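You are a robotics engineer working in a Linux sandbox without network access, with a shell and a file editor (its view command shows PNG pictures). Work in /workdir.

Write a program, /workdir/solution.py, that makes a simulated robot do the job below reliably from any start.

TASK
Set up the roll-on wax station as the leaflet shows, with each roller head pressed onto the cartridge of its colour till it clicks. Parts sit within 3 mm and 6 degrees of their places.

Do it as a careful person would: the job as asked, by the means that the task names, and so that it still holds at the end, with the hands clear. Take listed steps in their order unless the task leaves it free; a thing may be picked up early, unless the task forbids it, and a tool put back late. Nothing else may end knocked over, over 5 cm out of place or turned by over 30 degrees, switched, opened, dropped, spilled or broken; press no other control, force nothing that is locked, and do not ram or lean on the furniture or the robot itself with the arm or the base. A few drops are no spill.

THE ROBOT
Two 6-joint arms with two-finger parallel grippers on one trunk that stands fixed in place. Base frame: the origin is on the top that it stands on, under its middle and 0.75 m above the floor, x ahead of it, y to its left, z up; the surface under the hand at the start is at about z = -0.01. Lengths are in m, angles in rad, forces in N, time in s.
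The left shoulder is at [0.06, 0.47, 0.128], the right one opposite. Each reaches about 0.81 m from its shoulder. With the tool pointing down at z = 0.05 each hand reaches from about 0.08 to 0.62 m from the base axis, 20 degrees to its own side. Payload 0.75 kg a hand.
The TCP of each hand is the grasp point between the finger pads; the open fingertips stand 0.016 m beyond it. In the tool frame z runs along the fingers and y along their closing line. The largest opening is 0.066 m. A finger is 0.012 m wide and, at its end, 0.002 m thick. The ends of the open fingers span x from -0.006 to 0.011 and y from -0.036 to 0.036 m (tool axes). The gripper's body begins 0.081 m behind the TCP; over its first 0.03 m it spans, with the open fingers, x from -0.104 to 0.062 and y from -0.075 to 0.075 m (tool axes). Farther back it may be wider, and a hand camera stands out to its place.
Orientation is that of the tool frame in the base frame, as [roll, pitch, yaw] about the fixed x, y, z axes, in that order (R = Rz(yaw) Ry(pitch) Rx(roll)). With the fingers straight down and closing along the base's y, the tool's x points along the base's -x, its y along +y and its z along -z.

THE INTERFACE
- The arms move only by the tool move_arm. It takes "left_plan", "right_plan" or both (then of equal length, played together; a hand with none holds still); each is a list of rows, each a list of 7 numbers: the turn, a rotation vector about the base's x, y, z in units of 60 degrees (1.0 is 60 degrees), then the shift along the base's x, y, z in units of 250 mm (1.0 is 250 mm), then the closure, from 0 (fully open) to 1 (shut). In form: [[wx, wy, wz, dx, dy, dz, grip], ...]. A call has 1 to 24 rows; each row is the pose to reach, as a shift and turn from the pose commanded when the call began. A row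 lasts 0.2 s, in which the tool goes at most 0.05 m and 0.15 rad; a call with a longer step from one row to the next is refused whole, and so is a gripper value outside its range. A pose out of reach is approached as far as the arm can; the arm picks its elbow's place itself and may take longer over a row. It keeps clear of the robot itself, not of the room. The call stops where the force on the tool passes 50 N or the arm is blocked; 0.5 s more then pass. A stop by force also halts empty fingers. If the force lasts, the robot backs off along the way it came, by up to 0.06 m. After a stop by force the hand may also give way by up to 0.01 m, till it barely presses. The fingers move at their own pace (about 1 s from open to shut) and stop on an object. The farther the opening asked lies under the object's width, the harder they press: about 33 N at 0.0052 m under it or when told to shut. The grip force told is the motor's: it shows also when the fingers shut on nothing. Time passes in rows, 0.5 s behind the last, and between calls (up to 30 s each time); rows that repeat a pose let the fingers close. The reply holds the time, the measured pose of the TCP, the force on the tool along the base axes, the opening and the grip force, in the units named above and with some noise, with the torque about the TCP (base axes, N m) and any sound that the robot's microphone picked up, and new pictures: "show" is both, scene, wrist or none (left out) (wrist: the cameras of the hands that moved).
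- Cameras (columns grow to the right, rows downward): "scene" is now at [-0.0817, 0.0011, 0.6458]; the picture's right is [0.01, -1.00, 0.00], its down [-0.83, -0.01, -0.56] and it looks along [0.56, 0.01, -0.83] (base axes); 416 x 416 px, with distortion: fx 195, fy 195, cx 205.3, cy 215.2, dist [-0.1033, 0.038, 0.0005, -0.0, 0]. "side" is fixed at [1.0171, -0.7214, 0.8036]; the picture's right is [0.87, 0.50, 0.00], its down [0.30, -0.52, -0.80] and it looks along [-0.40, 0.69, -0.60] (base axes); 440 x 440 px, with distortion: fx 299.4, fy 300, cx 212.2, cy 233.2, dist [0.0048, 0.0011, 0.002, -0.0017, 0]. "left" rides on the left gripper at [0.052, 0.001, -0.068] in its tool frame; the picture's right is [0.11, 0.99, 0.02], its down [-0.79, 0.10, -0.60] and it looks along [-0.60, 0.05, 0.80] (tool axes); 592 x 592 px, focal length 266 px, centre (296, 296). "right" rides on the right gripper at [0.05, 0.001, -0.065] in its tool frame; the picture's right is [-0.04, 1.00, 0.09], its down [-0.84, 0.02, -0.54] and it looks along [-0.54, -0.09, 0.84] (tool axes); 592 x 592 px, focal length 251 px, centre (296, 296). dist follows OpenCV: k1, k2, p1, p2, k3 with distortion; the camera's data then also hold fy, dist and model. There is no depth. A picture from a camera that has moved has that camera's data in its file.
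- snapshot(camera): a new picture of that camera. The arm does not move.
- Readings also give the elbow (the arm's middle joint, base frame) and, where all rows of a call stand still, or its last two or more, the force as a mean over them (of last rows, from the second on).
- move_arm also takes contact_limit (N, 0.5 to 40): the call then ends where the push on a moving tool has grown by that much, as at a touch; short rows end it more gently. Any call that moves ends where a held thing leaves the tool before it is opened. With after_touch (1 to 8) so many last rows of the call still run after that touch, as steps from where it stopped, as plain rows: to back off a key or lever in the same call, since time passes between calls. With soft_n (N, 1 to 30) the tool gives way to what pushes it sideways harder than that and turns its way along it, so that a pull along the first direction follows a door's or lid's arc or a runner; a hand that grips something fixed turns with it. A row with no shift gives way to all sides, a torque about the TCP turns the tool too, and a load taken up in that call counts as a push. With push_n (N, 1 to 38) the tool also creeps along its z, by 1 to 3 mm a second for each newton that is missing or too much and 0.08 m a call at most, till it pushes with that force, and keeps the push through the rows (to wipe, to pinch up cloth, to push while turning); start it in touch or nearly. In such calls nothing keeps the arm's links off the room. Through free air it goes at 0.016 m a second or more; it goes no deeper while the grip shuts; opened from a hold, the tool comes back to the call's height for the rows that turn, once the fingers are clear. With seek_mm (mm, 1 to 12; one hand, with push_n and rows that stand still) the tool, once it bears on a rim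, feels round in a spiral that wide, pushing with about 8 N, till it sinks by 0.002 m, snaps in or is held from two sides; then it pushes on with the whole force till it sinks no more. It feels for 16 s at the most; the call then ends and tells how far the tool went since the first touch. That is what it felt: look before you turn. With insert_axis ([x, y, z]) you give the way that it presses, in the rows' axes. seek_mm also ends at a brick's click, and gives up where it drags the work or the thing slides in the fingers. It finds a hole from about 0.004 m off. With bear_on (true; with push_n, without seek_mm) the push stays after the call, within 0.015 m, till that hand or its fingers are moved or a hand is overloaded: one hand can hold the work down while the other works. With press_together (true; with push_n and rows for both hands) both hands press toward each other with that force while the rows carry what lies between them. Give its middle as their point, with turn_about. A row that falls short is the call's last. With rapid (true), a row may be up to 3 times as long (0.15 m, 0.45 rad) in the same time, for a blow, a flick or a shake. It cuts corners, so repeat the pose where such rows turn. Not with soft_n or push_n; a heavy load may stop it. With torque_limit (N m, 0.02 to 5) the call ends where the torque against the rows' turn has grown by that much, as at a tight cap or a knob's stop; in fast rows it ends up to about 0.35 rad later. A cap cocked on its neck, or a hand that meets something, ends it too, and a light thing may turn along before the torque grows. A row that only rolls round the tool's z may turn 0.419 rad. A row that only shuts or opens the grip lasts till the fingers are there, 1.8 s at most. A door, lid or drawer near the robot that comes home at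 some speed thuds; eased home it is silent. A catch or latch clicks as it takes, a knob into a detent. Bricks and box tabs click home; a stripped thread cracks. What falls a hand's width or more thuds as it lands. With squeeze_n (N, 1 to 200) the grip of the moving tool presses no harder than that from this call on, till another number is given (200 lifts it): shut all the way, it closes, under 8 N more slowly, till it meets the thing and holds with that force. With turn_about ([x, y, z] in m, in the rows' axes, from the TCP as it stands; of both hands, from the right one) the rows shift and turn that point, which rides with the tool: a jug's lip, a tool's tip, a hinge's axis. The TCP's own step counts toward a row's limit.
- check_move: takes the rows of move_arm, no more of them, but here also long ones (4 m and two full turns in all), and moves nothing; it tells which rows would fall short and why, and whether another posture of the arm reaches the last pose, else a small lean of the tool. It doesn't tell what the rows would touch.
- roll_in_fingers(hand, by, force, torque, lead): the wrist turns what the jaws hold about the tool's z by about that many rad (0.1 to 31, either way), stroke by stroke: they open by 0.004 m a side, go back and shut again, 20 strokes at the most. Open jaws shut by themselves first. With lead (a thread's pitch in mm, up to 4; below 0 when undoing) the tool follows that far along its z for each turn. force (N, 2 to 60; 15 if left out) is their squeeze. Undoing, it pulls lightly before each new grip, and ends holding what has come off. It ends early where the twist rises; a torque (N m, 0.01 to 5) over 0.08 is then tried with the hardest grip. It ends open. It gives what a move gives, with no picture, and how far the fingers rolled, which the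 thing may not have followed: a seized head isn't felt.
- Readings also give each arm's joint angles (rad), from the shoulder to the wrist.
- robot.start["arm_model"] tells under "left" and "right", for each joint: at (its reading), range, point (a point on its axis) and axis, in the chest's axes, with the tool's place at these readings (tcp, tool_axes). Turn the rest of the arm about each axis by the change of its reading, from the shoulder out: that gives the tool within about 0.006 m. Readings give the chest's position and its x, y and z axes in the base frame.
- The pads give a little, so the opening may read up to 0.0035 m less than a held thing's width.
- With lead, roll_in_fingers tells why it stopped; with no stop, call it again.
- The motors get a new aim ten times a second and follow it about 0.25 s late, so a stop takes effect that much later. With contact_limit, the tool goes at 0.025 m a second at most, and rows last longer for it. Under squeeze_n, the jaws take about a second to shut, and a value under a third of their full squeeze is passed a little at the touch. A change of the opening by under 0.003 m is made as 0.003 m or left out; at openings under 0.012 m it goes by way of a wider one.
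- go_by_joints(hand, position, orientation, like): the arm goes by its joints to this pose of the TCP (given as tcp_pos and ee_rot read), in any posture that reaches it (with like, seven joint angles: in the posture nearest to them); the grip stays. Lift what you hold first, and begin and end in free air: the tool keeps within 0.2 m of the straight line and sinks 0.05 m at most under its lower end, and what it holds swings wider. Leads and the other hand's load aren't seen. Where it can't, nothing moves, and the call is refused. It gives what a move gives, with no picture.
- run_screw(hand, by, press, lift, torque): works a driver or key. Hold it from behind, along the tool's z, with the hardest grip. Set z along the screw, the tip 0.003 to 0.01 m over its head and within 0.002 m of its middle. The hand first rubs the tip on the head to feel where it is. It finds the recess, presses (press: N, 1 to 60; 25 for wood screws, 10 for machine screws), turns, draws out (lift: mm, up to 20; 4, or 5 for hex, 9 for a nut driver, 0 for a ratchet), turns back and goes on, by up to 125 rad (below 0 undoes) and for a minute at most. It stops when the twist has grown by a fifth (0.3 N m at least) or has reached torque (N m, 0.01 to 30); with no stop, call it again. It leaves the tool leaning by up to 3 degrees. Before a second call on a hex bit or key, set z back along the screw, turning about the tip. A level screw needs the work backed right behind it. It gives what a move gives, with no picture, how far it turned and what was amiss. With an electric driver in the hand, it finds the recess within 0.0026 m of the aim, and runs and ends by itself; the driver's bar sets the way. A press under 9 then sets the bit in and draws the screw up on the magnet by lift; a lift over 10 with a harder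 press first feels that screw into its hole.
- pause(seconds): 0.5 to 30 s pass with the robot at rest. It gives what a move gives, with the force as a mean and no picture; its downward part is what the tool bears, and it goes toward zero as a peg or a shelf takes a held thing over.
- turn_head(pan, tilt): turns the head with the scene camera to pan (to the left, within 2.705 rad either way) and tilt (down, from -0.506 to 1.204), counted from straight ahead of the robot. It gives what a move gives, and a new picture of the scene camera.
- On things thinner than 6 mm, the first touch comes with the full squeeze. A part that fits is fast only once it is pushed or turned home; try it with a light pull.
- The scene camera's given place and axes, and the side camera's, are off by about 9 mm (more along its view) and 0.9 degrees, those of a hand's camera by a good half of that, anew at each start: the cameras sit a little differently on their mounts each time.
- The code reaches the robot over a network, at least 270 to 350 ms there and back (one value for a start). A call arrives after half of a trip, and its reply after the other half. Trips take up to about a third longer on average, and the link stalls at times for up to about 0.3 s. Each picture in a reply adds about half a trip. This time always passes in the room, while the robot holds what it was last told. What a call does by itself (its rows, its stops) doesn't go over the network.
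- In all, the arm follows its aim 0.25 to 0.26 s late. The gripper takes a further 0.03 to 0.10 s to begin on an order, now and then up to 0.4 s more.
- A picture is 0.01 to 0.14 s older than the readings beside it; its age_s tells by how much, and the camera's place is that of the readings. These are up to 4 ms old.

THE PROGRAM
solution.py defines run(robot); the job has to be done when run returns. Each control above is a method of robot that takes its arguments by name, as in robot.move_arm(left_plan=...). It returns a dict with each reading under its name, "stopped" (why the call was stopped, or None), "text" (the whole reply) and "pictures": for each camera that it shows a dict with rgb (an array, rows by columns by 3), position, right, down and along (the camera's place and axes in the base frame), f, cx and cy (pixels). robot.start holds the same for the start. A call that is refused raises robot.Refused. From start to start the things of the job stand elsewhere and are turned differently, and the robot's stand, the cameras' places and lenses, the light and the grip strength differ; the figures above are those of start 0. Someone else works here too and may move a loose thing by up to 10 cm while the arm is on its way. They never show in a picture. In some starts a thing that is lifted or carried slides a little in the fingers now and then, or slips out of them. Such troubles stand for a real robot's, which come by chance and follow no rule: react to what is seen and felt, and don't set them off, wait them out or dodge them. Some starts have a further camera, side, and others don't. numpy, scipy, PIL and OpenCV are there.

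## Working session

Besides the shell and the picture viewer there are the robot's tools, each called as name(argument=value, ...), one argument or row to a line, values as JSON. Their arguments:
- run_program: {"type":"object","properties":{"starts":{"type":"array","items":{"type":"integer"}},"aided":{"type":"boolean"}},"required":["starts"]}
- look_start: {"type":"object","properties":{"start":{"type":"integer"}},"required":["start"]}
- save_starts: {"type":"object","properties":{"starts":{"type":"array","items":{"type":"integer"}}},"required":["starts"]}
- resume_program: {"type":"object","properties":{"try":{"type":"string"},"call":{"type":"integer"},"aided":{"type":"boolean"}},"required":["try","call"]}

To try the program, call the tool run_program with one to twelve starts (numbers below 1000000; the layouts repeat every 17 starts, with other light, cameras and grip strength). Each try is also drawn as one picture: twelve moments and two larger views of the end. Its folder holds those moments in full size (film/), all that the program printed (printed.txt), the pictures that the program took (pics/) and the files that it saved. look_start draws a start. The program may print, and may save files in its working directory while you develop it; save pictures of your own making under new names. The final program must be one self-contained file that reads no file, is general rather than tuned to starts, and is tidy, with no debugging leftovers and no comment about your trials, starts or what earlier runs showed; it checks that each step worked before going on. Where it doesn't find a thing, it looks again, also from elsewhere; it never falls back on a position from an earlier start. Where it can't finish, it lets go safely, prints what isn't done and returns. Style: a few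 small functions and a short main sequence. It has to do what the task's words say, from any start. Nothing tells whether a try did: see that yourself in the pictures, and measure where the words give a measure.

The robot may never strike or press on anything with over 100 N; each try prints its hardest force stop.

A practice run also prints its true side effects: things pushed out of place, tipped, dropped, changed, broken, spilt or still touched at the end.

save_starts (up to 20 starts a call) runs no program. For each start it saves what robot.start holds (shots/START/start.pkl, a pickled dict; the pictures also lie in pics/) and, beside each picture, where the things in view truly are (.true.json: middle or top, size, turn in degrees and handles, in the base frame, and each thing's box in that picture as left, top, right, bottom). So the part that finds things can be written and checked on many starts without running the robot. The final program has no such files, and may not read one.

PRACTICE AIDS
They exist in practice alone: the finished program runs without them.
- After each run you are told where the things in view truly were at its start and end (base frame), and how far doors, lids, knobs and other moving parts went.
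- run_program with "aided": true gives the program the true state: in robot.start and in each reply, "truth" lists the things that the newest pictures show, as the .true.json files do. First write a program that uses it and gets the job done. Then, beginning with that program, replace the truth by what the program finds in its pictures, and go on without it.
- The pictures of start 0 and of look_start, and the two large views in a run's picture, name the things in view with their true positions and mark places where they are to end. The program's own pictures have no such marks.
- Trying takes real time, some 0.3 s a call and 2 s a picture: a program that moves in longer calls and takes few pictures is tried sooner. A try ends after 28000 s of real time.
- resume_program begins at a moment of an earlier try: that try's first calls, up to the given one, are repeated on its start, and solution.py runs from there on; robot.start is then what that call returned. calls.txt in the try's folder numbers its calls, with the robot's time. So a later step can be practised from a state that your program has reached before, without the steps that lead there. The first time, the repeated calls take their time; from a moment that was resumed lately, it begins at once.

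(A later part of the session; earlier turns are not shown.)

```bash
cd /workdir; awk '/===== green cartridge/{f=1} f' runs/018_start21/log.txt | grep -v "fit dock" | cut -c1-110 | sed -n 5,42p
```

```text
597 gripped 0.0227 0.0233 33.0 [1.3 -0.75 -1.2 0.05 -0.01 -0.27]
599   fit green cartridge [0.2 -0.14 -0.07 0.02 0.05 -0.01] 0.69 0.69 [18] #51
613   fit green cartridge [0.08 0.01 2.2 -0.11 5.1 -0.01] 0.60 0.72 [21] #52
613   fit warmer [0.08 0.01 0 -0 0 -0.03] 0.60 0.60 [1] #54
622 TAP cartridge 0 [0 0] [-0.85 0.39 -2.3 0.13 0.22 0.06] [2.3 4.9 1.8]
623   fit green cartridge [0.03 -0.01 0.02 -0.13 0.09 0.01] 0.77 0.77 [32] #55
623   fit warmer [-0 -0 0 0 -0 0.02] 0.74 0.74 [4] #57
628 TAP cartridge 1 [-0 0] [-0.76 0.29 -2.4 0.03 0.23 0.13] [2.6 5.1 2.9]
629 push 3 [-0.06 0.93 79.4 0.25 0.42 -0.05] [0.6 0.7 11.2] [0 0]
631 push 7 [-0.27 1.0 79.3 0.03 0.23 0.13] [-2.0 -1.5 7.8] [0 0]
632 push 11 [1.3 0.89 79.3 0.16 0.12 -0.16] [-0.7 -0.6 15.0] [0 0]
634 push 15 [0.38 0.88 79.2 0.16 0.24 -0.16] [0.2 1.2 19.9] [-0.03 0.5]
636 push 19 [0.79 0.85 78.6 0.1 0 -0.16] [-1.1 -0.2 21.5] [-0.03 0.51]
638 push 23 [-1.3 1 76.7 0.08 0.29 -0.21] [1.5 4.6 23.8] [-0.03 0.51]
639 push 23 [-1.4 0.88 76.6 0.08 0.29 -0.21] [1.2 4.3 23.4] [-0.03 0.49]
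641 push 27 [-4.8 0.29 75.1 0.23 0.71 0.02] [0.2 3.9 24.1] [-0.03 0.44]
642 push 27 [-5.3 -0.22 75.2 0.37 1.1 0.36] [3.8 10.5 24.3] [0.58 -1.4]
644 push 28 [-5.2 -0.59 75.3 0.48 1.3 0.59] [4.1 9.5 24.5] [1.6 -3.2]
646 push 30 [-4.9 -1.2 75.4 0.47 1.2 0.7] [2.2 8.7 27.1] [2.9 -4.7]
648 push 32 [-4.8 -1.1 75.2 0.42 1.2 0.82] [0.4 6.8 30.9] [4.5 -6.0]
649 push 33 [-5.2 -1.1 75.0 0.35 1.4 0.93] [0.9 9.7 32.6] [6.0 -7.2]
651 push 34 [-5.3 -0.86 74.7 0.15 1.6 1.1] [-1.3 9.1 32.5] [7.4 -8.5]
652 push 36 [-6.0 -0.76 74.4 0.14 1.7 1.3] [0.2 10.9 35.0] [8.4 -9.7]
654 push 38 [-7.5 -0.89 73.6 0.1 2.1 1.5] [1.3 16.0 39.1] [9.4 -11.2]
656   fit green cartridge [-7.8 -0.02 7.3 0.01 -9.0 -0] 0.66 0.70 [30] #58
672   fit warmer [-0.3 -0.23 -0.18 0 -0.01 0.27] 0.74 0.74 [27 38] #60
672   fit green cartridge [-0.6 0.74 67.9 0.69 -0.22 0.53] 0.21 0.25 [72 65] #61
672 IN PLACE green cartridge [-0.4 1.4 67.9 0.69 -0.22 0.53] 0.25
672 TROUBLE green cartridge it is not seen to sit in its place
678 ===== green cartridge right direct cost 2.6 width 0.023 tilt [5.3 12.1]
693   fit green cartridge [0.13 -0.18 -0.01 -0.01 0 -0.3] 0.60 0.60 [47] #62
693   fit green cartridge [0.04 -0.15 -0.04 -0.01 -0.01 -0.21] 0.45 0.45 [58 48] #63
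693 TROUBLE green cartridge it is no longer where it was seen
705   fit warmer [0.46 -0.32 0.03 -0.01 0.03 -0.35] 0.58 0.58 [39 68] #65
705   fit green cartridge [0.93 0.83 15.8 -0.66 -0.15 1.7] 0.22 0.36 [68 59] #66
705 IN PLACE green cartridge [1.1 0.22 15.8 -0.66 -0.15 1.7] 0.36
764 SEARCH NEAR green cartridge [0.31 -0.11 0.16] False
764 TROUBLE green cartridge it is not in sight
```

```bash
cd /workdir; wc -l src/*.py; cat src/a_geometry.py src/b_shapes.py src/c_arm.py
```

```text
  127 src/a_geometry.py
   66 src/b_shapes.py
  202 src/c_arm.py
  136 src/d_vision.py
   81 src/e_survey.py
  241 src/f_scene.py
  203 src/g_plan.py
  290 src/h_skills.py
   94 src/i_main.py
 1440 total
"""Set up the roll-on wax station: carton, warmers, cartridges, roller heads, covers.

The hands first photograph the table from many sides. These pictures calibrate both arms and
show where each part lies. Every part is then picked, turned upright or passed to the other
hand by way of the table if need be, measured in the fingers, fitted and checked by eye.
Lengths are in metres unless marked as mm; poses are 4 x 4 matrices in the base frame.
"""
import contextlib
import functools
import itertools
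from collections import namedtuple

import cv2
import numpy as np
from scipy.interpolate import BPoly
from scipy.ndimage import uniform_filter
from scipy.spatial.transform import Rotation

MM, DEG = 0.001, np.pi / 180
X, Y, Z = np.eye(3)
inv, norm = np.linalg.inv, np.linalg.norm


class Trouble(Exception):
    """A step did not work out; the text says what was seen or felt."""


# ---------------------------------------------------------------- geometry

def unit(v):
    return v / (norm(v, axis=-1, keepdims=True) + 1e-12)


def dot(a, b):
    return np.einsum("...i,...i", a, b)


def shift(v):
    T = np.eye(4)
    T[:3, 3] = v
    return T


def turn(v):
    T = np.eye(4)
    T[:3, :3] = cv2.Rodrigues(np.asarray(v, float))[0]
    return T


def frame(origin, z, x):
    """The pose at origin with this z axis and its x axis as near to x as can be."""
    T = shift(origin)
    y = unit(np.cross(z, x))
    T[:3, :3] = np.c_[np.cross(y, unit(z)), y, unit(z)]
    return T


def apply(T, points):
    return points @ T[:3, :3].T + T[:3, 3]


def difference(A, B):
    """Shift and turn that lead from pose A to pose B, along the base axes."""
    return np.r_[B[:3, 3] - A[:3, 3], Rotation.from_matrix(B[:3, :3] @ A[:3, :3].T).as_rotvec()]


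def moved(T, step):
    return shift(T[:3, 3] + step[:3]) @ turn(step[3:6]) @ shift(-T[:3, 3]) @ T


def apart(A, B):
    """Distance and angle between two poses."""
    return norm(difference(A, B).reshape(2, 3), axis=1)


def spread(a, b, gap):
    count = max(1, round(norm(b - a) / gap))
    return a + (b - a) * (np.arange(count)[:, None] + 0.5) / count


SIGNS = np.array(list(itertools.product((-1, 1), repeat=3)))


def block(foot, z0, z1, top=None, at=(0, 0)):
    """Corners of an upright block, given in mm by its foot's and its top's size."""
    size = np.where(SIGNS[:, 2:] > 0, top or foot, foot)
    return np.c_[SIGNS[:, :2] * size / 2 + at, np.where(SIGNS[:, 2] > 0, z1, z0)] * MM


def fill(corners, gap):
    """Points throughout a block, about this far apart."""
    grid = corners.reshape(2, 2, 2, 3)
    for axis in range(3):
        a, b = np.moveaxis(grid, axis, 0)
        grid = np.linspace(a, b, 2 + int(norm(b - a, axis=-1).mean() / gap), axis=axis)
    return grid.reshape(-1, 3)


def faces(corners):
    """The six planes of a block (-x, +x, -y, +y, -z, +z) as rows of outward normal and offset."""
    planes = []
    for axis, sign in itertools.product(range(3), (-1, 1)):
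        a, b, c, d = corners[SIGNS[:, axis] == sign]
        normal = unit(np.cross(d - a, c - b))
        normal *= np.sign(normal @ (a - corners.mean(0)))
        planes.append(np.r_[normal, -normal @ (a + b + c + d) / 4])
    return np.array(planes)


def clearance(points, solids, most=0.05):
    """How far at least each point is from the nearest of the solids (sets of planes), up to `most`."""
    rows, solids = np.ones((4, points.size // 3), np.float32), np.asarray(solids, np.float32)
    rows[:3] = points.reshape(-1, 3).T
    near = np.minimum(solids * rows.min(1, initial=9), solids * rows.max(1, initial=-9)).sum(2).max(1) < most
    return (solids[near] @ rows).max(1).min(0, initial=most).reshape(points.shape[:-1])


def hidden(points, eyes, solids):
    """Which points lie behind one of the solids (sets of planes), seen from their eyes."""
    out = np.zeros(len(points), bool)
    for planes in solids:
        a, b = (planes[:, :3] @ p.T + planes[:, 3:] for p in (points, eyes))
        t = a / (a - b + 1e-12)
        out |= np.where(a > b, t, 0).max(0) < np.where(a > b, 1, t).min(0)
    return out


# ---------------------------------------------------------------- what the parts look like

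class Shape:
    """Edge points and solids of a part about its middle: x is its width, y its depth, z up.

    blocks holds (corners, edge radius in mm); marks holds flat blocks: rims, windows, labels.
    """

    def __init__(self, blocks, marks=(), scale=1.0):
        corners = np.vstack([c for c, _ in blocks]) * scale
        self.size = np.ptp(corners, axis=0)
        self.middle = middle = corners.min(0) + self.size / 2
        self.corners = corners - middle
        self.blocks = [c * scale - middle for c, _ in blocks]
        self.solids, rows, gap = [], [], norm(self.size) ** 0.5 / 50
        for c, (_, radius) in zip(self.blocks, blocks):
            rows += self.block_edges(faces(c), radius * MM * scale, gap)
            self.solids.append(faces(c) + [0, 0, 0, (0.3 + 0.4 * radius) * MM])
        for c in marks:
            rows += self.mark_edges(c * scale - middle, gap)
        self.points, self.along, self.face_a, self.face_b, self.radius = np.split(
            np.array(rows), [3, 6, 9, 12], axis=1)

    @staticmethod
    def block_edges(planes, radius, gap):
        ids = (SIGNS > 0) + [0, 2, 4]
        core = [np.linalg.solve(planes[i, :3], -planes[i, 3] - radius) for i in ids]
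        return [np.r_[p, unit(core[j] - core[i]), planes[shared, :3].ravel(), radius]
                for i, j in itertools.combinations(range(8), 2)
                if len(shared := np.intersect1d(ids[i], ids[j])) == 2
                for p in spread(core[i], core[j], gap)]

    @staticmethod
    def mark_edges(corners, gap):
        normal = (np.ptp(corners, axis=0) < 1e-9) * np.sign(corners[0])
        return [np.r_[p, unit(b - a), normal, normal, 0]
                for a, b in itertools.combinations(np.unique(corners, axis=0), 2)
                if np.count_nonzero(b - a) == 1 for p in spread(a, b, gap)]


def rim(size, z, at=(0, 0)):
    return block(size, z, z, at=at)


def panels(width, z0, z1, depth):
    return [block((width, 0), z0, z1, at=(0, side * depth / 2)) for side in (-1, 1)]


def roller_head(width):
    ears = [(block((2.2, 11.5), 26, 31.3, at=(side * (width / 2 - 1.1), 0)), 0.5) for side in (-1, 1)]
    return [(block((52, 24), 0, 14), 0.4), (block((52, 24), 14, 26, (1.08 * width - 4.8, 11.5)), 0), *ears], []


# The kit's drawing in mm. Its true scale is measured on the dock.
BAYS, SLOT = [(-86, -16), (0, -16), (86, -16)], (0, 36)
MODELS = {
    "dock": ([(block((274, 112), 2.3, 40), 6.8)],
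             [rim((66.6, 38.6), 40, bay) for bay in BAYS] + [rim((76.5, 18.5), 40, SLOT)]),
    "carton": ([(block((76, 18), 0, 100), 0)], []),
    "warmer": ([(block((66, 38), 0, 100), 4)], [rim((52.6, 24.6), 100)] + panels(13.1, 38.6, 82.9, 38)),
    "cartridge": ([(block((52, 24), 0, 100), 3), (block((46, 18), 96, 110), 2.2)], panels(38.5, 9.4, 50.3, 24)),
    "wide head": roller_head(46), "medium head": roller_head(29), "narrow head": roller_head(16),
    "cover": ([(block((58.4, 30.2), 1, 55.6), 0)], []),
}
# The height at which each part's foot rests in its holder, and how far it slides to get there.
SEATS = {"carton": (15.5, 24.5), "warmer": (15.5, 24.5), "cartridge": (15.5, 84.5), "head": (103, 7), "cover": (100, 48)}


# ---------------------------------------------------------------- the arms

SHOULDERS = {"left": [0.06, 0.47, 0.128], "right": [0.06, -0.47, 0.128]}
LINKS = np.array([[0, 0, 0], [0, 0, 0], [0.05955, 0, 0.3], [0, 0, 0.3], [0, 0, 0], [0, 0, 0.19975]])
AXES = [2, 1, 1, 2, 1, 2]
LOWEST, HIGHEST = np.array([[-2.0, -1.2, 0.5, -2.0, 0.35, -2.9], [2.0, 1.12, 2.8, 2.0, 2.08, 2.9]])
STIFFNESS = np.array([43, 265, 227, 78, 37, 10.4])      # N m / rad
FULLY_OPEN = 0.066
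ELBOW_ROOM = 0.25                                       # from the shoulder's axis


def chain(q):
    """The frames of the six joints about the shoulder; the last is the tool's."""
    frames = [np.eye(4)]
    for angle, link, axis in zip(np.moveaxis(q, -1, 0), LINKS, AXES):
        T = np.zeros(angle.shape + (4, 4)) + shift(link)
        a, b = (axis + 1) % 3, (axis + 2) % 3
        T[..., a, a] = T[..., b, b] = np.cos(angle)
        T[..., b, a], T[..., a, b] = np.sin(angle), -np.sin(angle)
        frames.append(frames[-1] @ T)
    return np.array(frames[1:])


def solve_joints(T):
    """Joint angles for tool poses about the shoulder, elbow up; NaN where they are too far."""
    x, y, z = np.moveaxis(T[..., :3, 3] - T[..., :3, :3] @ LINKS[5], -1, 0)
    upper, fore, crank = norm(LINKS[2]), norm(LINKS[3]), np.arctan2(LINKS[2, 0], LINKS[2, 2])
    cos = (x * x + y * y + z * z - upper ** 2 - fore ** 2) / (2 * upper * fore)
    bend = np.arccos(np.where(abs(cos) < 1, cos, np.nan))
    lean = np.arctan2(np.hypot(x, y), z) - np.arctan2(fore * np.sin(bend), upper + fore * cos)
    q = np.stack([np.arctan2(y, x), lean - crank, bend + crank] + [0 * x] * 3, -1)
    W = chain(q)[2][..., :3, :3].swapaxes(-1, -2) @ T[..., :3, :3]
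    q[..., 3:] = np.stack([np.arctan2(W[..., 1, 2], W[..., 0, 2]), np.arccos(W[..., 2, 2].clip(-1, 1)),
                           np.arctan2(W[..., 2, 1], -W[..., 2, 0])], -1)
    return q


def in_range(q, extra=0.0):
    return ((q > LOWEST - extra) & (q < HIGHEST + extra)).all(-1)


def torques(frames, point, force):
    """What each joint bears of a force at a point."""
    return dot(np.cross(point - frames[:, :3, 3], force), frames[range(6), :3, AXES])


def lag(q, heading):
    """How far a command has to lead the soft joints: their sag, and their friction on this heading."""
    frames = chain(q)
    elbow, wrist, tool = (torques(frames, frames[i, :3, 3], Z) for i in (2, 3, 5))
    sag = np.array([0, elbow[1] + wrist[1] + tool[1], 2 * wrist[2], 3.1 * tool[3], 2 * tool[4], 0])
    return (sag + heading * [0.3, 0.08 + 0.52 * abs(sag[1]), 0.42, 0.1, 0.11, 0.25]) * DEG


class Arm:
    """One arm, moved by its true joint angles. `errors` holds what the calibration found:
    six joint offsets, the camera's shift and turn on its bracket, the shoulder's shift and turn."""

    def __init__(self, robot, side):
        self.robot, self.side, self.reply = robot, side, robot.start
        self.errors, self.heading, self.bias = np.zeros(18), np.zeros(6), np.zeros(6)
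        self.opening, self.held, self.in_hand, self.width, self.mounts = FULLY_OPEN, None, None, 0, []
        self.aim, self.goal, self.effort, self.clicked = self.reading(), self.angles(), np.zeros(6), False

    def ask(self, control, **arguments):
        try:
            return getattr(self.robot, control)(**arguments)
        except self.robot.Refused as refusal:
            raise Trouble(f"{control} was refused: {refusal}") from refusal

    def read(self, name):
        return np.array(self.reply[f"{self.side}_{name}"])

    def reading(self):
        return shift(self.read("tcp_pos")) @ turn(Rotation.from_euler("xyz", self.read("ee_rot")).as_rotvec())

    def angles(self):
        signs = [-1 if self.side == "left" else 1, 1] * 3
        return self.read("joint angles")[[0, 1, 3, 4, 5, 6]] * np.take(signs, [0, 1, 1, 0, 1, 0])

    def base(self):
        return moved(shift(SHOULDERS[self.side]), self.errors[12:])

    def correction(self, q):
        """What turns a pose as read, at these joint readings, into the true one."""
        return self.base() @ chain(q + self.errors[:6])[5] @ inv(shift(SHOULDERS[self.side]) @ chain(q)[5])

    def tool(self):
        return self.correction(self.angles()) @ self.reading()

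    def joints(self, T):
        return solve_joints(inv(self.base()) @ T)

    def pose(self, q):
        return self.base() @ chain(q)[5]

    def lead(self, q, extra):
        return shift(SHOULDERS[self.side]) @ chain(q - self.errors[:6] + lag(q, self.heading) + extra)[5]

    def command(self, q, effort):
        """The pose to ask for so that the joints come to rest at q."""
        self.heading = np.clip(self.heading + (q + effort - self.goal - self.effort) / (0.06 * DEG), -1, 1)
        self.goal, self.effort = q, effort
        return self.lead(q, self.bias + effort)

    def plan(self, aims):
        rows = [[*np.roll(difference(self.aim, aim), 3) / np.repeat([60 * DEG, 0.25], 3), 1 - self.opening / FULLY_OPEN]
                for aim in aims]
        return {self.side + "_plan": np.array(rows).tolist()}

    def cramped(self, tools):
        """Whether the robot would keep the hand from these poses, as too close to its own body."""
        inward = (SHOULDERS[self.side] - tools[-1][:3, 3]) * [1, 1, 0]
        if norm(inward) > ELBOW_ROOM:
            return False
        aims = [shift(unit(inward) * 3 * MM) @ self.lead(self.joints(T), 0) for T in tools]
        text = self.ask("check_move", **self.plan(aims))["text"]
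        return "body" in text or "no clear posture" in text

    def jump(self, q):
        """An absolute command, which also makes the commanded pose known again after a stop."""
        aim = self.command(q, np.zeros(6))
        self.reply = self.ask("go_by_joints", hand=self.side, position=aim[:3, 3].tolist(),
                              orientation=Rotation.from_matrix(aim[:3, :3]).as_euler("xyz").tolist())
        self.aim = aim

    def play(self, poses, **options):
        aims = []
        for last, pose in zip([self.aim] + poses, poses):
            count = 1 + int(max(apart(last, pose) / [0.048, 0.128]))
            aims += [moved(last, difference(last, pose) * (i + 1) / count) for i in range(count)]
        for first in range(0, len(aims), 24):
            self.reply = self.ask("move_arm", **self.plan(aims[first:first + 24]), **options)
            self.aim = aims[first:first + 24][-1]
            self.clicked |= any(sound in self.reply["text"] for sound in ("click", "snap"))
            HEARD(self)  #DEV
            why = self.reply["stopped"] or "out of reach" in self.reply["text"] and "out of reach"
            if why:
                LOG("STOP", why, self.read("wrist_force"), self.read("grip_width"))  #DEV
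                self.aim = self.reading()
                self.take_stock()
                with contextlib.suppress(Trouble):
                    self.jump(self.goal)
                raise Trouble(f"the {self.side} arm stopped: {why}")

    def follow(self, path, speed=1.0, effort=np.zeros(6), rows=1):
        """Go along path(s), joint angles for s from 0 to 1, easing in and out, and build up an effort."""
        for count in itertools.count(rows):
            s = np.linspace(0, 1, count + 1)
            qs = path(s - np.sin(2 * np.pi * s) / 16)
            if np.isnan(qs).any():
                raise Trouble(f"the way is out of the {self.side} arm's reach")
            steps = np.diff(self.pose(qs), axis=0)
            if max(norm(steps[:, :3, 3], axis=1).max() / 0.038, norm(steps[:, :3, :3], axis=(1, 2)).max() / 0.17) < speed:
                break
        aims = [self.command(q, e) for q, e in zip(qs[1:], np.linspace(self.effort, effort, count + 1)[1:])]
        self.play(aims + aims[-1:])

    def swing(self, q, speed=1.0):
        start = self.goal
        self.follow(lambda s: start + np.outer(s, q - start), speed)

    def line(self, T, speed=0.5, force=0 * Z, point=0 * Z, rows=1):
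        """Go straight to a pose, and end up bearing with a force on what touches the given point."""
        start, effort = self.pose(self.goal), torques(self.base() @ chain(self.joints(T)), point, force) / STIFFNESS
        step = difference(start, T)
        self.follow(lambda s: self.joints(np.array([moved(start, step * t) for t in s])), speed, effort, rows)

    def take_stock(self, learn=0.0):
        """Go on from where the joints really are; in free air, learn a share of what they missed."""
        now = self.joints(self.tool())
        self.bias = np.clip(self.bias + learn * (self.goal - now), -0.5 * DEG, 0.5 * DEG)
        self.goal, self.heading = now, np.zeros(6)

    def relax(self):
        """Stop pressing, and stay where the joints are."""
        self.take_stock()
        self.effort = np.zeros(6)
        step = difference(self.aim, self.command(self.goal, self.effort))
        self.play([moved(self.aim, step * share) for share in (0.25, 0.5, 0.75, 1)])

    def settle(self, within, point=0 * Z, tries=3):
        """In free air, trim the command till a point that rides on the tool is level with its goal."""
        goal = self.goal
        for _ in range(tries):
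            if norm((apply(self.tool(), point) - apply(self.pose(goal), point)) * [1, 1, 0.3]) < within:
                return
            self.take_stock(0.25)
            self.swing(goal)

    def carry(self, T, speed=0.3, force=0 * Z, rows=1):
        """Like line, for the pose of the part in the hand."""
        self.line(T @ inv(self.in_hand), speed, force, T[:3, 3], rows)

    def load(self):
        return self.tool() @ self.in_hand

    def grip(self, opening, squeeze=200):
        self.opening = min(opening, FULLY_OPEN)
        self.play([self.aim] * 3, squeeze_n=squeeze)
```

```bash
cd /workdir; cat src/h_skills.py src/i_main.py
```

```text
# ---------------------------------------------------------------- keeping track of the things

def travel(scene, arm, goal):
    """Move an arm through free air, once the other one is out of the way."""
    for other in scene.arms:
        if other is not arm:
            park(scene, other)
    arm.bias = np.zeros(6)
    arm.follow(plan_way(scene, arm, goal))


def park(scene, arm):
    if abs(arm.goal - station(arm, PARK)).max() > 0.05:
        arm.follow(plan_way(scene, arm, station(arm, PARK)))


def look(scene, arm, point, count=1, views=(), distance=0.11):
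    views = list(views)
    for _ in range(count):
        travel(scene, arm, plan_look(scene, arm, point, views, distance))
        views.append(View(arm))
    return views


def nearest_arm(scene, point):
    return min(scene.arms, key=lambda arm: norm(point - SHOULDERS[arm.side]))


def best_fit(scene, part, views, trials, about):
    """The best fit from (pose, doubt) trials, with its share of outline found; the first is favoured."""
    solids, fits = scene.opaque(part), []
    for pose, doubt in trials:
        reaches = (6, 4, 3, 2, 1, 1) if fits else (3, 2, 1, 1)
        pose, found, count = fit(part.shape, pose, views, solids, reaches, doubt, about)
        fits.append(((found.sum() + 2) / (count.sum() + 4) - 0.06 * bool(fits), pose))
    share, pose = max(fits, key=lambda pair: pair[0])
    LOG("  fit", part.name, difference(np.eye(4), inv(about) @ pose @ inv(trials[0][0]) @ about) / U, f"{fits[0][0]:.2f} {share:.2f}", count, pic=(views[-1], part, pose))  #DEV
    return pose, share


def confirm(scene, part, views):
    """Measure a standing or lying thing anew; tell whether it is still about where it was."""
    trials = [(part.pose, (0.7, 0.7, 0.4, 0.15, 0.15, 0.7)), (part.pose, (5, 5, 0.4, 0.15, 0.15, 5))]
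    pose, share = best_fit(scene, part, views, trials, shift(part.pose[:3, 3]))
    if share > 0.8 * part.enough:
        part.pose = pose
    return part.pose is pose


def move_along(scene, holder, before):
    """What is fitted goes along with what holds it."""
    for part in scene.parts:
        if part.rests_on(holder):
            part.pose = holder.pose @ inv(before) @ part.pose


def track(scene, holder, views):
    """Measure the station anew, from the dock up to this holder."""
    if holder.holder:
        track(scene, holder.holder, views)
    before = holder.pose
    if not confirm(scene, holder, views):
        scene.stale = True
        raise Trouble(f"the {holder.name} is not where it was seen")
    move_along(scene, holder, before)


def review(scene, view):
    """Give up the places of loose parts that a close picture should show and does not."""
    for part in scene.standing(scene.dock):
        if not part.fitted and norm(part.pose[:3, 3] - view.eye) < 0.3:
            _, found, count = fit(part.shape, part.pose, [view], scene.opaque(part), (2, 1, 1), (1,) * 6)
            if count[0] > 40 and found[0] < 0.5 * part.enough * count[0]:
                LOG("REVIEW lost", part.name, found / count, count, pic=(view, part, part.pose))  #DEV
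                part.lose(part.pose)


def search_table(scene):
    """Photograph the whole table again, and find the dock and all loose parts anew."""
    views, before = [], scene.dock.pose
    LOG("SEARCH TABLE")  #DEV
    for arm, numbers in itertools.product(scene.arms, SURVEY):
        with contextlib.suppress(Trouble):
            travel(scene, arm, station(arm, numbers + random.uniform(-1, 1, 6) * [1, 1, 0, 4, 4, 15]))
            views.append(View(arm))
    scene.dock.pose, scene.stale = find_dock(views).pose, False
    move_along(scene, scene.dock, before)
    for part in scene.standing(scene.dock):
        if not any(other.rests_on(part) for other in scene.parts) and not confirm(scene, part, views):
            part.lose(part.pose)
    KEEP("table", scene, views)  #DEV
    scene.search(views)


def in_place(scene, arm, part):
    """Look whether a part is in its seat in the station, and tell whether it is all the way home."""
    views = look(scene, arm, apply(part.home(), Z * part.shape.size[2] / 2), 2)
    track(scene, part.holder, views)
    home = part.home()
    trials = [(home @ shift(Z * height), (3, 3, 5, 2, 2, 5)) for height in np.arange(0, part.depth() + 0.004, 0.005)]
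    pose, share = best_fit(scene, part, views, [(home, (1.5, 1.5, 2, 0.4, 0.4, 2))] + trials,
                           home @ shift(Z * part.shape.size[2] / 2))
    LOG("IN PLACE", part.name, difference(np.eye(4), inv(home) @ pose) / U, round(share, 2))  #DEV
    if share > 0.8 * part.enough:
        part.pose = pose
    return part.pose is pose and all(apart(home, pose) < [2.7 * MM, 5 * DEG])


def search_nearby(scene):
    """Look for each part that has just gone missing round the place where it was last seen."""
    for part in scene.parts:
        seen, part.last_seen = part.last_seen, None
        if part.pose is None and seen is not None:
            arm = nearest_arm(scene, seen[:3, 3])
            if part.holder and norm((seen - part.home())[:2, 3]) < 0.02:
                part.fitted = in_place(scene, arm, part)
            if part.pose is None:
                views = look(scene, arm, np.r_[seen[:2, 3], 0.04], 8, distance=0.17)
                KEEP("near", scene, views)  #DEV
                scene.search(views, np.clip(seen[:2, 3] + [[-0.22], [0.22]], *AREA))
                LOG("SEARCH NEAR", part.name, seen[:3, 3], part.pose is not None and (part.pose[:3, 3], part.pose[2, :3], round(part.share * 100)))  #DEV


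# ---------------------------------------------------------------- handling the parts

GENTLE = {"carton": 12, "cover": 12}        # N to squeeze and to push with; the other parts are sturdy


def measure_in_hand(scene, arm):
    """Measure how the part sits in the fingers, where it may have slid."""
    part, view = arm.held, View(arm)
    pose, pinch = view.tool @ arm.in_hand, view.tool @ shift(PINCH)
    slides = [pinch @ shift([x, 0, z]) @ turn(Y * angle) @ inv(pinch)
              for x, z, angle in itertools.product((0, -0.007, 0.007), (0, 0.008), (0, -0.15, 0.15))]
    trials = [(pose, (0.7, 0.5, 0.7, 0.5, 1, 0.4))] + [(T @ pose, (6, 0.7, 6, 0.7, 8, 0.7)) for T in slides]
    pose, share = best_fit(scene, part, [view], trials, pinch)
    if share < 0.6 * part.enough:
        raise Trouble("it cannot be made out in the fingers")
    arm.in_hand = inv(view.tool) @ pose
    return view


def grasp(scene, part, arm, grip, views):
    """Close in on a part, making sure on the way that it is still there, and shut the fingers on it."""
    arm.opening = min(grip.width + SLACK, FULLY_OPEN)
    travel(scene, arm, arm.joints(part.pose @ grip.tool @ shift(-Z * BACK_OFF)))
    nearest = apply(inv(grip.tool), part.shape.corners)[:, 2].min()
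    arm.line(part.pose @ grip.tool @ shift(Z * max(nearest - 0.02, -BACK_OFF)))
    view = View(arm)
    if not (confirm(scene, part, [view]) and confirm(scene, part, views + [view])):
        part.lose(part.pose)
        raise Trouble("it is no longer where it was seen")
    tool = part.pose @ grip.tool
    arm.line(tool @ shift(Z * max(nearest - 0.02, -BACK_OFF)))
    arm.settle(0.5 * MM + (arm.opening - grip.width) / 12, tries=8)
    arm.line(tool, 0.2)
    arm.settle(1 * MM)
    LOG("at grip", difference(tool, arm.tool()) / U)  #DEV
    arm.grip(0, GENTLE.get(part.kind, 200))
    arm.width = float(arm.read("grip_width"))
    LOG("gripped", arm.width, round(grip.width, 4), arm.read("grasp_force"), difference(tool, arm.tool()) / U)  #DEV
    if not -4.5 * MM < arm.width - grip.width < 3 * MM or apart(tool, arm.tool())[0] > 7 * MM:
        part.lose(part.pose)
        raise Trouble(f"the fingers missed it and shut to {arm.width / MM:.0f} mm")
    arm.in_hand = moved(np.eye(4), difference(np.eye(4), inv(arm.tool()) @ tool) * [1, 0, 1, 0, 1, 0]) @ inv(grip.tool)
    arm.held, arm.clicked, part.pose = part, False, None


def let_go(arm):
    """Open the fingers a little and draw them back."""
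    arm.held.pose, arm.held = arm.load(), None
    arm.grip(arm.width + SLACK * 0.8)
    arm.line(arm.tool() @ shift(-Z * BACK_OFF), 0.3)
    arm.opening = FULLY_OPEN


def height_over(arm, pose):
    return (inv(pose) @ arm.load())[2, 3]


def put_down(scene, arm, spot, on_anything=False):
    part = arm.held
    travel(scene, arm, arm.joints(shift(Z * LIFT) @ spot @ inv(arm.in_hand)))
    for height in (0.012, -0.002):
        measure_in_hand(scene, arm)
        arm.carry(shift(Z * height) @ spot, 0.15)
    LOG("put down", difference(spot, arm.load()) / U, arm.read("wrist_force"))  #DEV
    arm.relax()
    if apart(spot, arm.load())[0] > 8 * MM and not on_anything:
        raise Trouble("something is in the way where it was to be put down")
    let_go(arm)
    part.pose = rocked(part, spot)


def tap(arm, mouth):
    """Lower the part lightly onto the mouth of its seat; tell how far it sank in."""
    arm.carry(mouth @ shift(Z * 3 * MM), 0.2)
    arm.settle(0.6 * MM, apply(arm.in_hand, -arm.held.shape.middle))
    arm.carry(mouth @ shift(-Z * 6 * MM), 0.06)
    return -height_over(arm, mouth)


def seat(arm):
    """The place of the part in the hand, that way round in which it is held."""
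    home = arm.held.home()
    return home @ turn(Z * np.pi * (home[:3, 0] @ arm.load()[:3, 0] < 0))


def push_home(arm, limit):
    """Slide the part straight down its seat, pressing harder (up to limit, in N) wherever it sticks.
    Tell whether it came home: a head with a click, anything else by standing firm at the right height."""
    home = shift((arm.load() - seat(arm))[:3, 3] * [1, 1, 0]) @ seat(arm)
    force, step, trim, stalls, done = 3, 5 * MM, np.zeros(3), 0, False
    for _ in range(50):
        height = height_over(arm, home)
        arm.carry(shift(trim) @ home @ shift(Z * max(height - step, min(height, 0))), 0.1, -Z * force, rows=3)
        LOG("push", round(force), FOOT(arm, home), arm.read("wrist_force"), trim[:2] / MM)  #DEV
        progress = height - height_over(arm, home)
        drift = (arm.tool() - home @ inv(arm.in_hand))[:3, 3] * [1, 1, 0]
        trim -= 0.7 * unit(drift) * max(norm(drift) - 0.8 * MM, 0)
        stalls = stalls + 1 if progress < 0.5 * MM else 0
        done = arm.clicked if arm.held.kind == "head" else stalls > 1 and height < min(stalls - 1, 4) * MM
        if done or force >= limit and stalls > 1 or norm(arm.read("wrist_force")) > 42 or norm(trim) > 0.025:
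            break
        if progress < step / 2:
            force = min(force + (4 if norm(drift) < 2 * MM else 1.5), limit)
        force, step = max(force - max(progress - step, 0) * 0.3 / MM, 3), np.clip(2 * progress, 3 * MM, 0.02)
    arm.relax()
    return done


def insert(scene, arm, target):
    """Tap the part on its seat, in a slowly widening pattern, and push it home where it sinks deepest."""
    part, depths, promising, pushes = arm.held, [], 3.5 * MM, 0
    travel(scene, arm, arm.joints(shift(Z * (part.depth() + 0.028)) @ target @ inv(arm.in_hand)))
    for count in range(18):
        track(scene, part.holder, [measure_in_hand(scene, arm)])
        aside = 0.5 * MM * max(count - 3, 0) ** 0.5 * turn(Z * 2.4 * count)[:3, 0]
        mouth = seat(arm) @ shift(aside + Z * part.depth())
        depths.append(tap(arm, mouth))
        LOG("TAP", part.kind, count, aside[:2] / MM, FOOT(arm, mouth @ shift(-aside)), arm.read("wrist_force"))  #DEV
        if depths[-1] > promising:
            pushes, promising = pushes + 1, depths[-1] + 4 * MM
            if push_home(arm, GENTLE.get(part.kind, 60) * pushes):
                return let_go(arm)
            measure_in_hand(scene, arm)
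            if -height_over(arm, mouth) > depths[-1] + 4 * MM:
                return let_go(arm)
        promising = max(promising - 2.5 * MM, max(depths[-4:]) - 0.7 * MM)
        arm.carry(mouth @ shift(Z * 8 * MM))
    raise Trouble("it does not go into its seat")


def advance(scene, part, move, direct):
    """Take a part once: to its place if the move is direct, else to a handier spot on the table."""
    LOG("=====", part.name, move.arm.side, "direct" if direct else f"relay {move.target[:2, 3]} lean {np.arccos(move.target[2, 2]) / DEG:.0f}", f"cost {move.cost:.1f} width {move.grip.width:.3f} tilt", np.arccos(-np.array([part.pose, move.target])[:, 2, :3] @ move.grip.tool[:3, 2]) / DEG)  #DEV
    arm, seated = move.arm, part.seated()
    views = look(scene, arm, part.pose[:3, 3])
    review(scene, views[0])
    if any(other.last_seen is not None for other in scene.parts):
        return
    grasp(scene, part, arm, move.grip, views)
    if seated:
        measure_in_hand(scene, arm)
        push_home(arm, 2 * GENTLE.get(part.kind, 30))
        let_go(arm)
    else:
        arm.carry(shift(Z * LIFT) @ arm.load())
        measure_in_hand(scene, arm)
        (insert if direct else put_down)(scene, arm, move.target)
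    part.fitted = direct and in_place(scene, arm, part)
    if direct and not part.fitted:
        raise Trouble("it is not seen to sit in its place")


def recover(scene, arm, last_resort):
    """After trouble: get the hand clear and empty, with what it still holds put down in a free spot."""
    part = arm.held
    arm.relax()
    if part and arm.read("grip_width") < arm.width / 2:
        part.lose(arm.load())
        part = arm.held = None
    if not part and arm.opening == 0:
        arm.grip(arm.read("grip_width") + SLACK)
    arm.line(plan_retreat(scene, arm), 0.3)
    if part:
        put_down(scene, arm, plan_put_down(scene, arm), last_resort)
    arm.opening = FULLY_OPEN


# ---------------------------------------------------------------- the job

def clear_hands(scene):
    for arm in scene.arms:
        for attempt in range(4):
            try:
                recover(scene, arm, attempt > 1)
                break
            except Trouble as trouble:
                print(f"Freeing the {arm.side} hand: {trouble}.")
                LOG("TROUBLE recover", trouble)  #DEV


def far_bay_first(scene, kind):
    """The bays, from the end that is away from the parts, so that no hand reaches over fitted ones."""
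    side = sum(apply(inv(scene.dock.pose), part.pose[:3, 3])[0] for part in scene.standing() if part.kind == kind)
    return sorted(BAYS, key=lambda bay: bay[0] * side)


def leaflet_steps(scene, colours):
    """The leaflet's steps in their order, as (name of the part, kind of its holder, place on the dock)."""
    return [("carton", "dock", SLOT)] + [
        (f"{colours[bay]} {kind}" if kind in ("cartridge", "head") else kind, holder, bay)
        for kind, holder in (("warmer", "dock"), ("cartridge", "warmer"), ("head", "cartridge"), ("cover", "warmer"))
        for bay in far_bay_first(scene, kind)]


def fitted(scene, name, place):
    return next((part for part in scene.parts if part.fitted and part.place == place and name in part.name), None)


def choose(scene, name, holder, place):
    """The handiest loose part for a step."""
    alike = [part for part in scene.standing() if part.name == name and not part.fitted]
    if not alike:
        scene.stale = True
        raise Trouble("it is not in sight")
    for part in alike:
        part.holder, part.place = fitted(scene, holder, place) or scene.dock, place
    if len(alike) == 1:
        return alike[0]
    return min(alike, key=lambda part: (not part.seated(), min(direct_move(scene, part).cost, 15) + len(part.setbacks)))


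def assemble(scene, steps):
    """Work on the first step that is not done, again and again, till none is left."""
    troubles = 0
    for _ in range(6 * len(steps)):
        name, move = "table", None
        try:
            STATE(scene, steps)  #DEV
            if scene.stale:
                search_table(scene)
            search_nearby(scene)
            left = [step for step in steps if not fitted(scene, step[0], step[2])]
            if not left:
                return
            name, holder, place = left[0]
            part = choose(scene, name, holder, place)
            move, direct = plan_move(scene, part)
            advance(scene, part, move, direct)
        except Trouble as trouble:
            print(f"The {name}: {trouble}.")
            LOG("TROUBLE", name, trouble)  #DEV
            if move:
                part.setbacks.append(move)
            clear_hands(scene)
            troubles += 1 if move else 3
            if troubles > 20 or any(arm.held for arm in scene.arms):
                break
    raise Trouble(f"the work on the {name} kept failing")


def run(robot):
    arms, scene = [Arm(robot, side) for side in SHOULDERS], None
    CLOCK[0] = arms  #DEV
    try:
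        views = survey(arms)
        matches = match_features(views)
        calibrate(arms, views, matches)
        dump((arms, views, matches, None), "survey.pkl")  #DEV
        scene = Scene(arms, views, matches)
        scene.search(views)
        scene.volume = None; dump(scene, "scene.pkl"); LOG("found", [round(getattr(p, "share", 0) * 100) for p in scene.parts])  #DEV
        assemble(scene, leaflet_steps(scene, dict(zip(BAYS, bay_colours(scene.dock, views)))))
        print("The wax station is set up.")
    except Trouble as trouble:
        left = ", ".join(part.name for part in scene.parts if not part.fitted) if scene else "all parts"
        print(f"Not finished: {trouble}. Not fitted: {left}.")
    for arm in arms if scene else ():
        with contextlib.suppress(Trouble):
            park(scene, arm)
```

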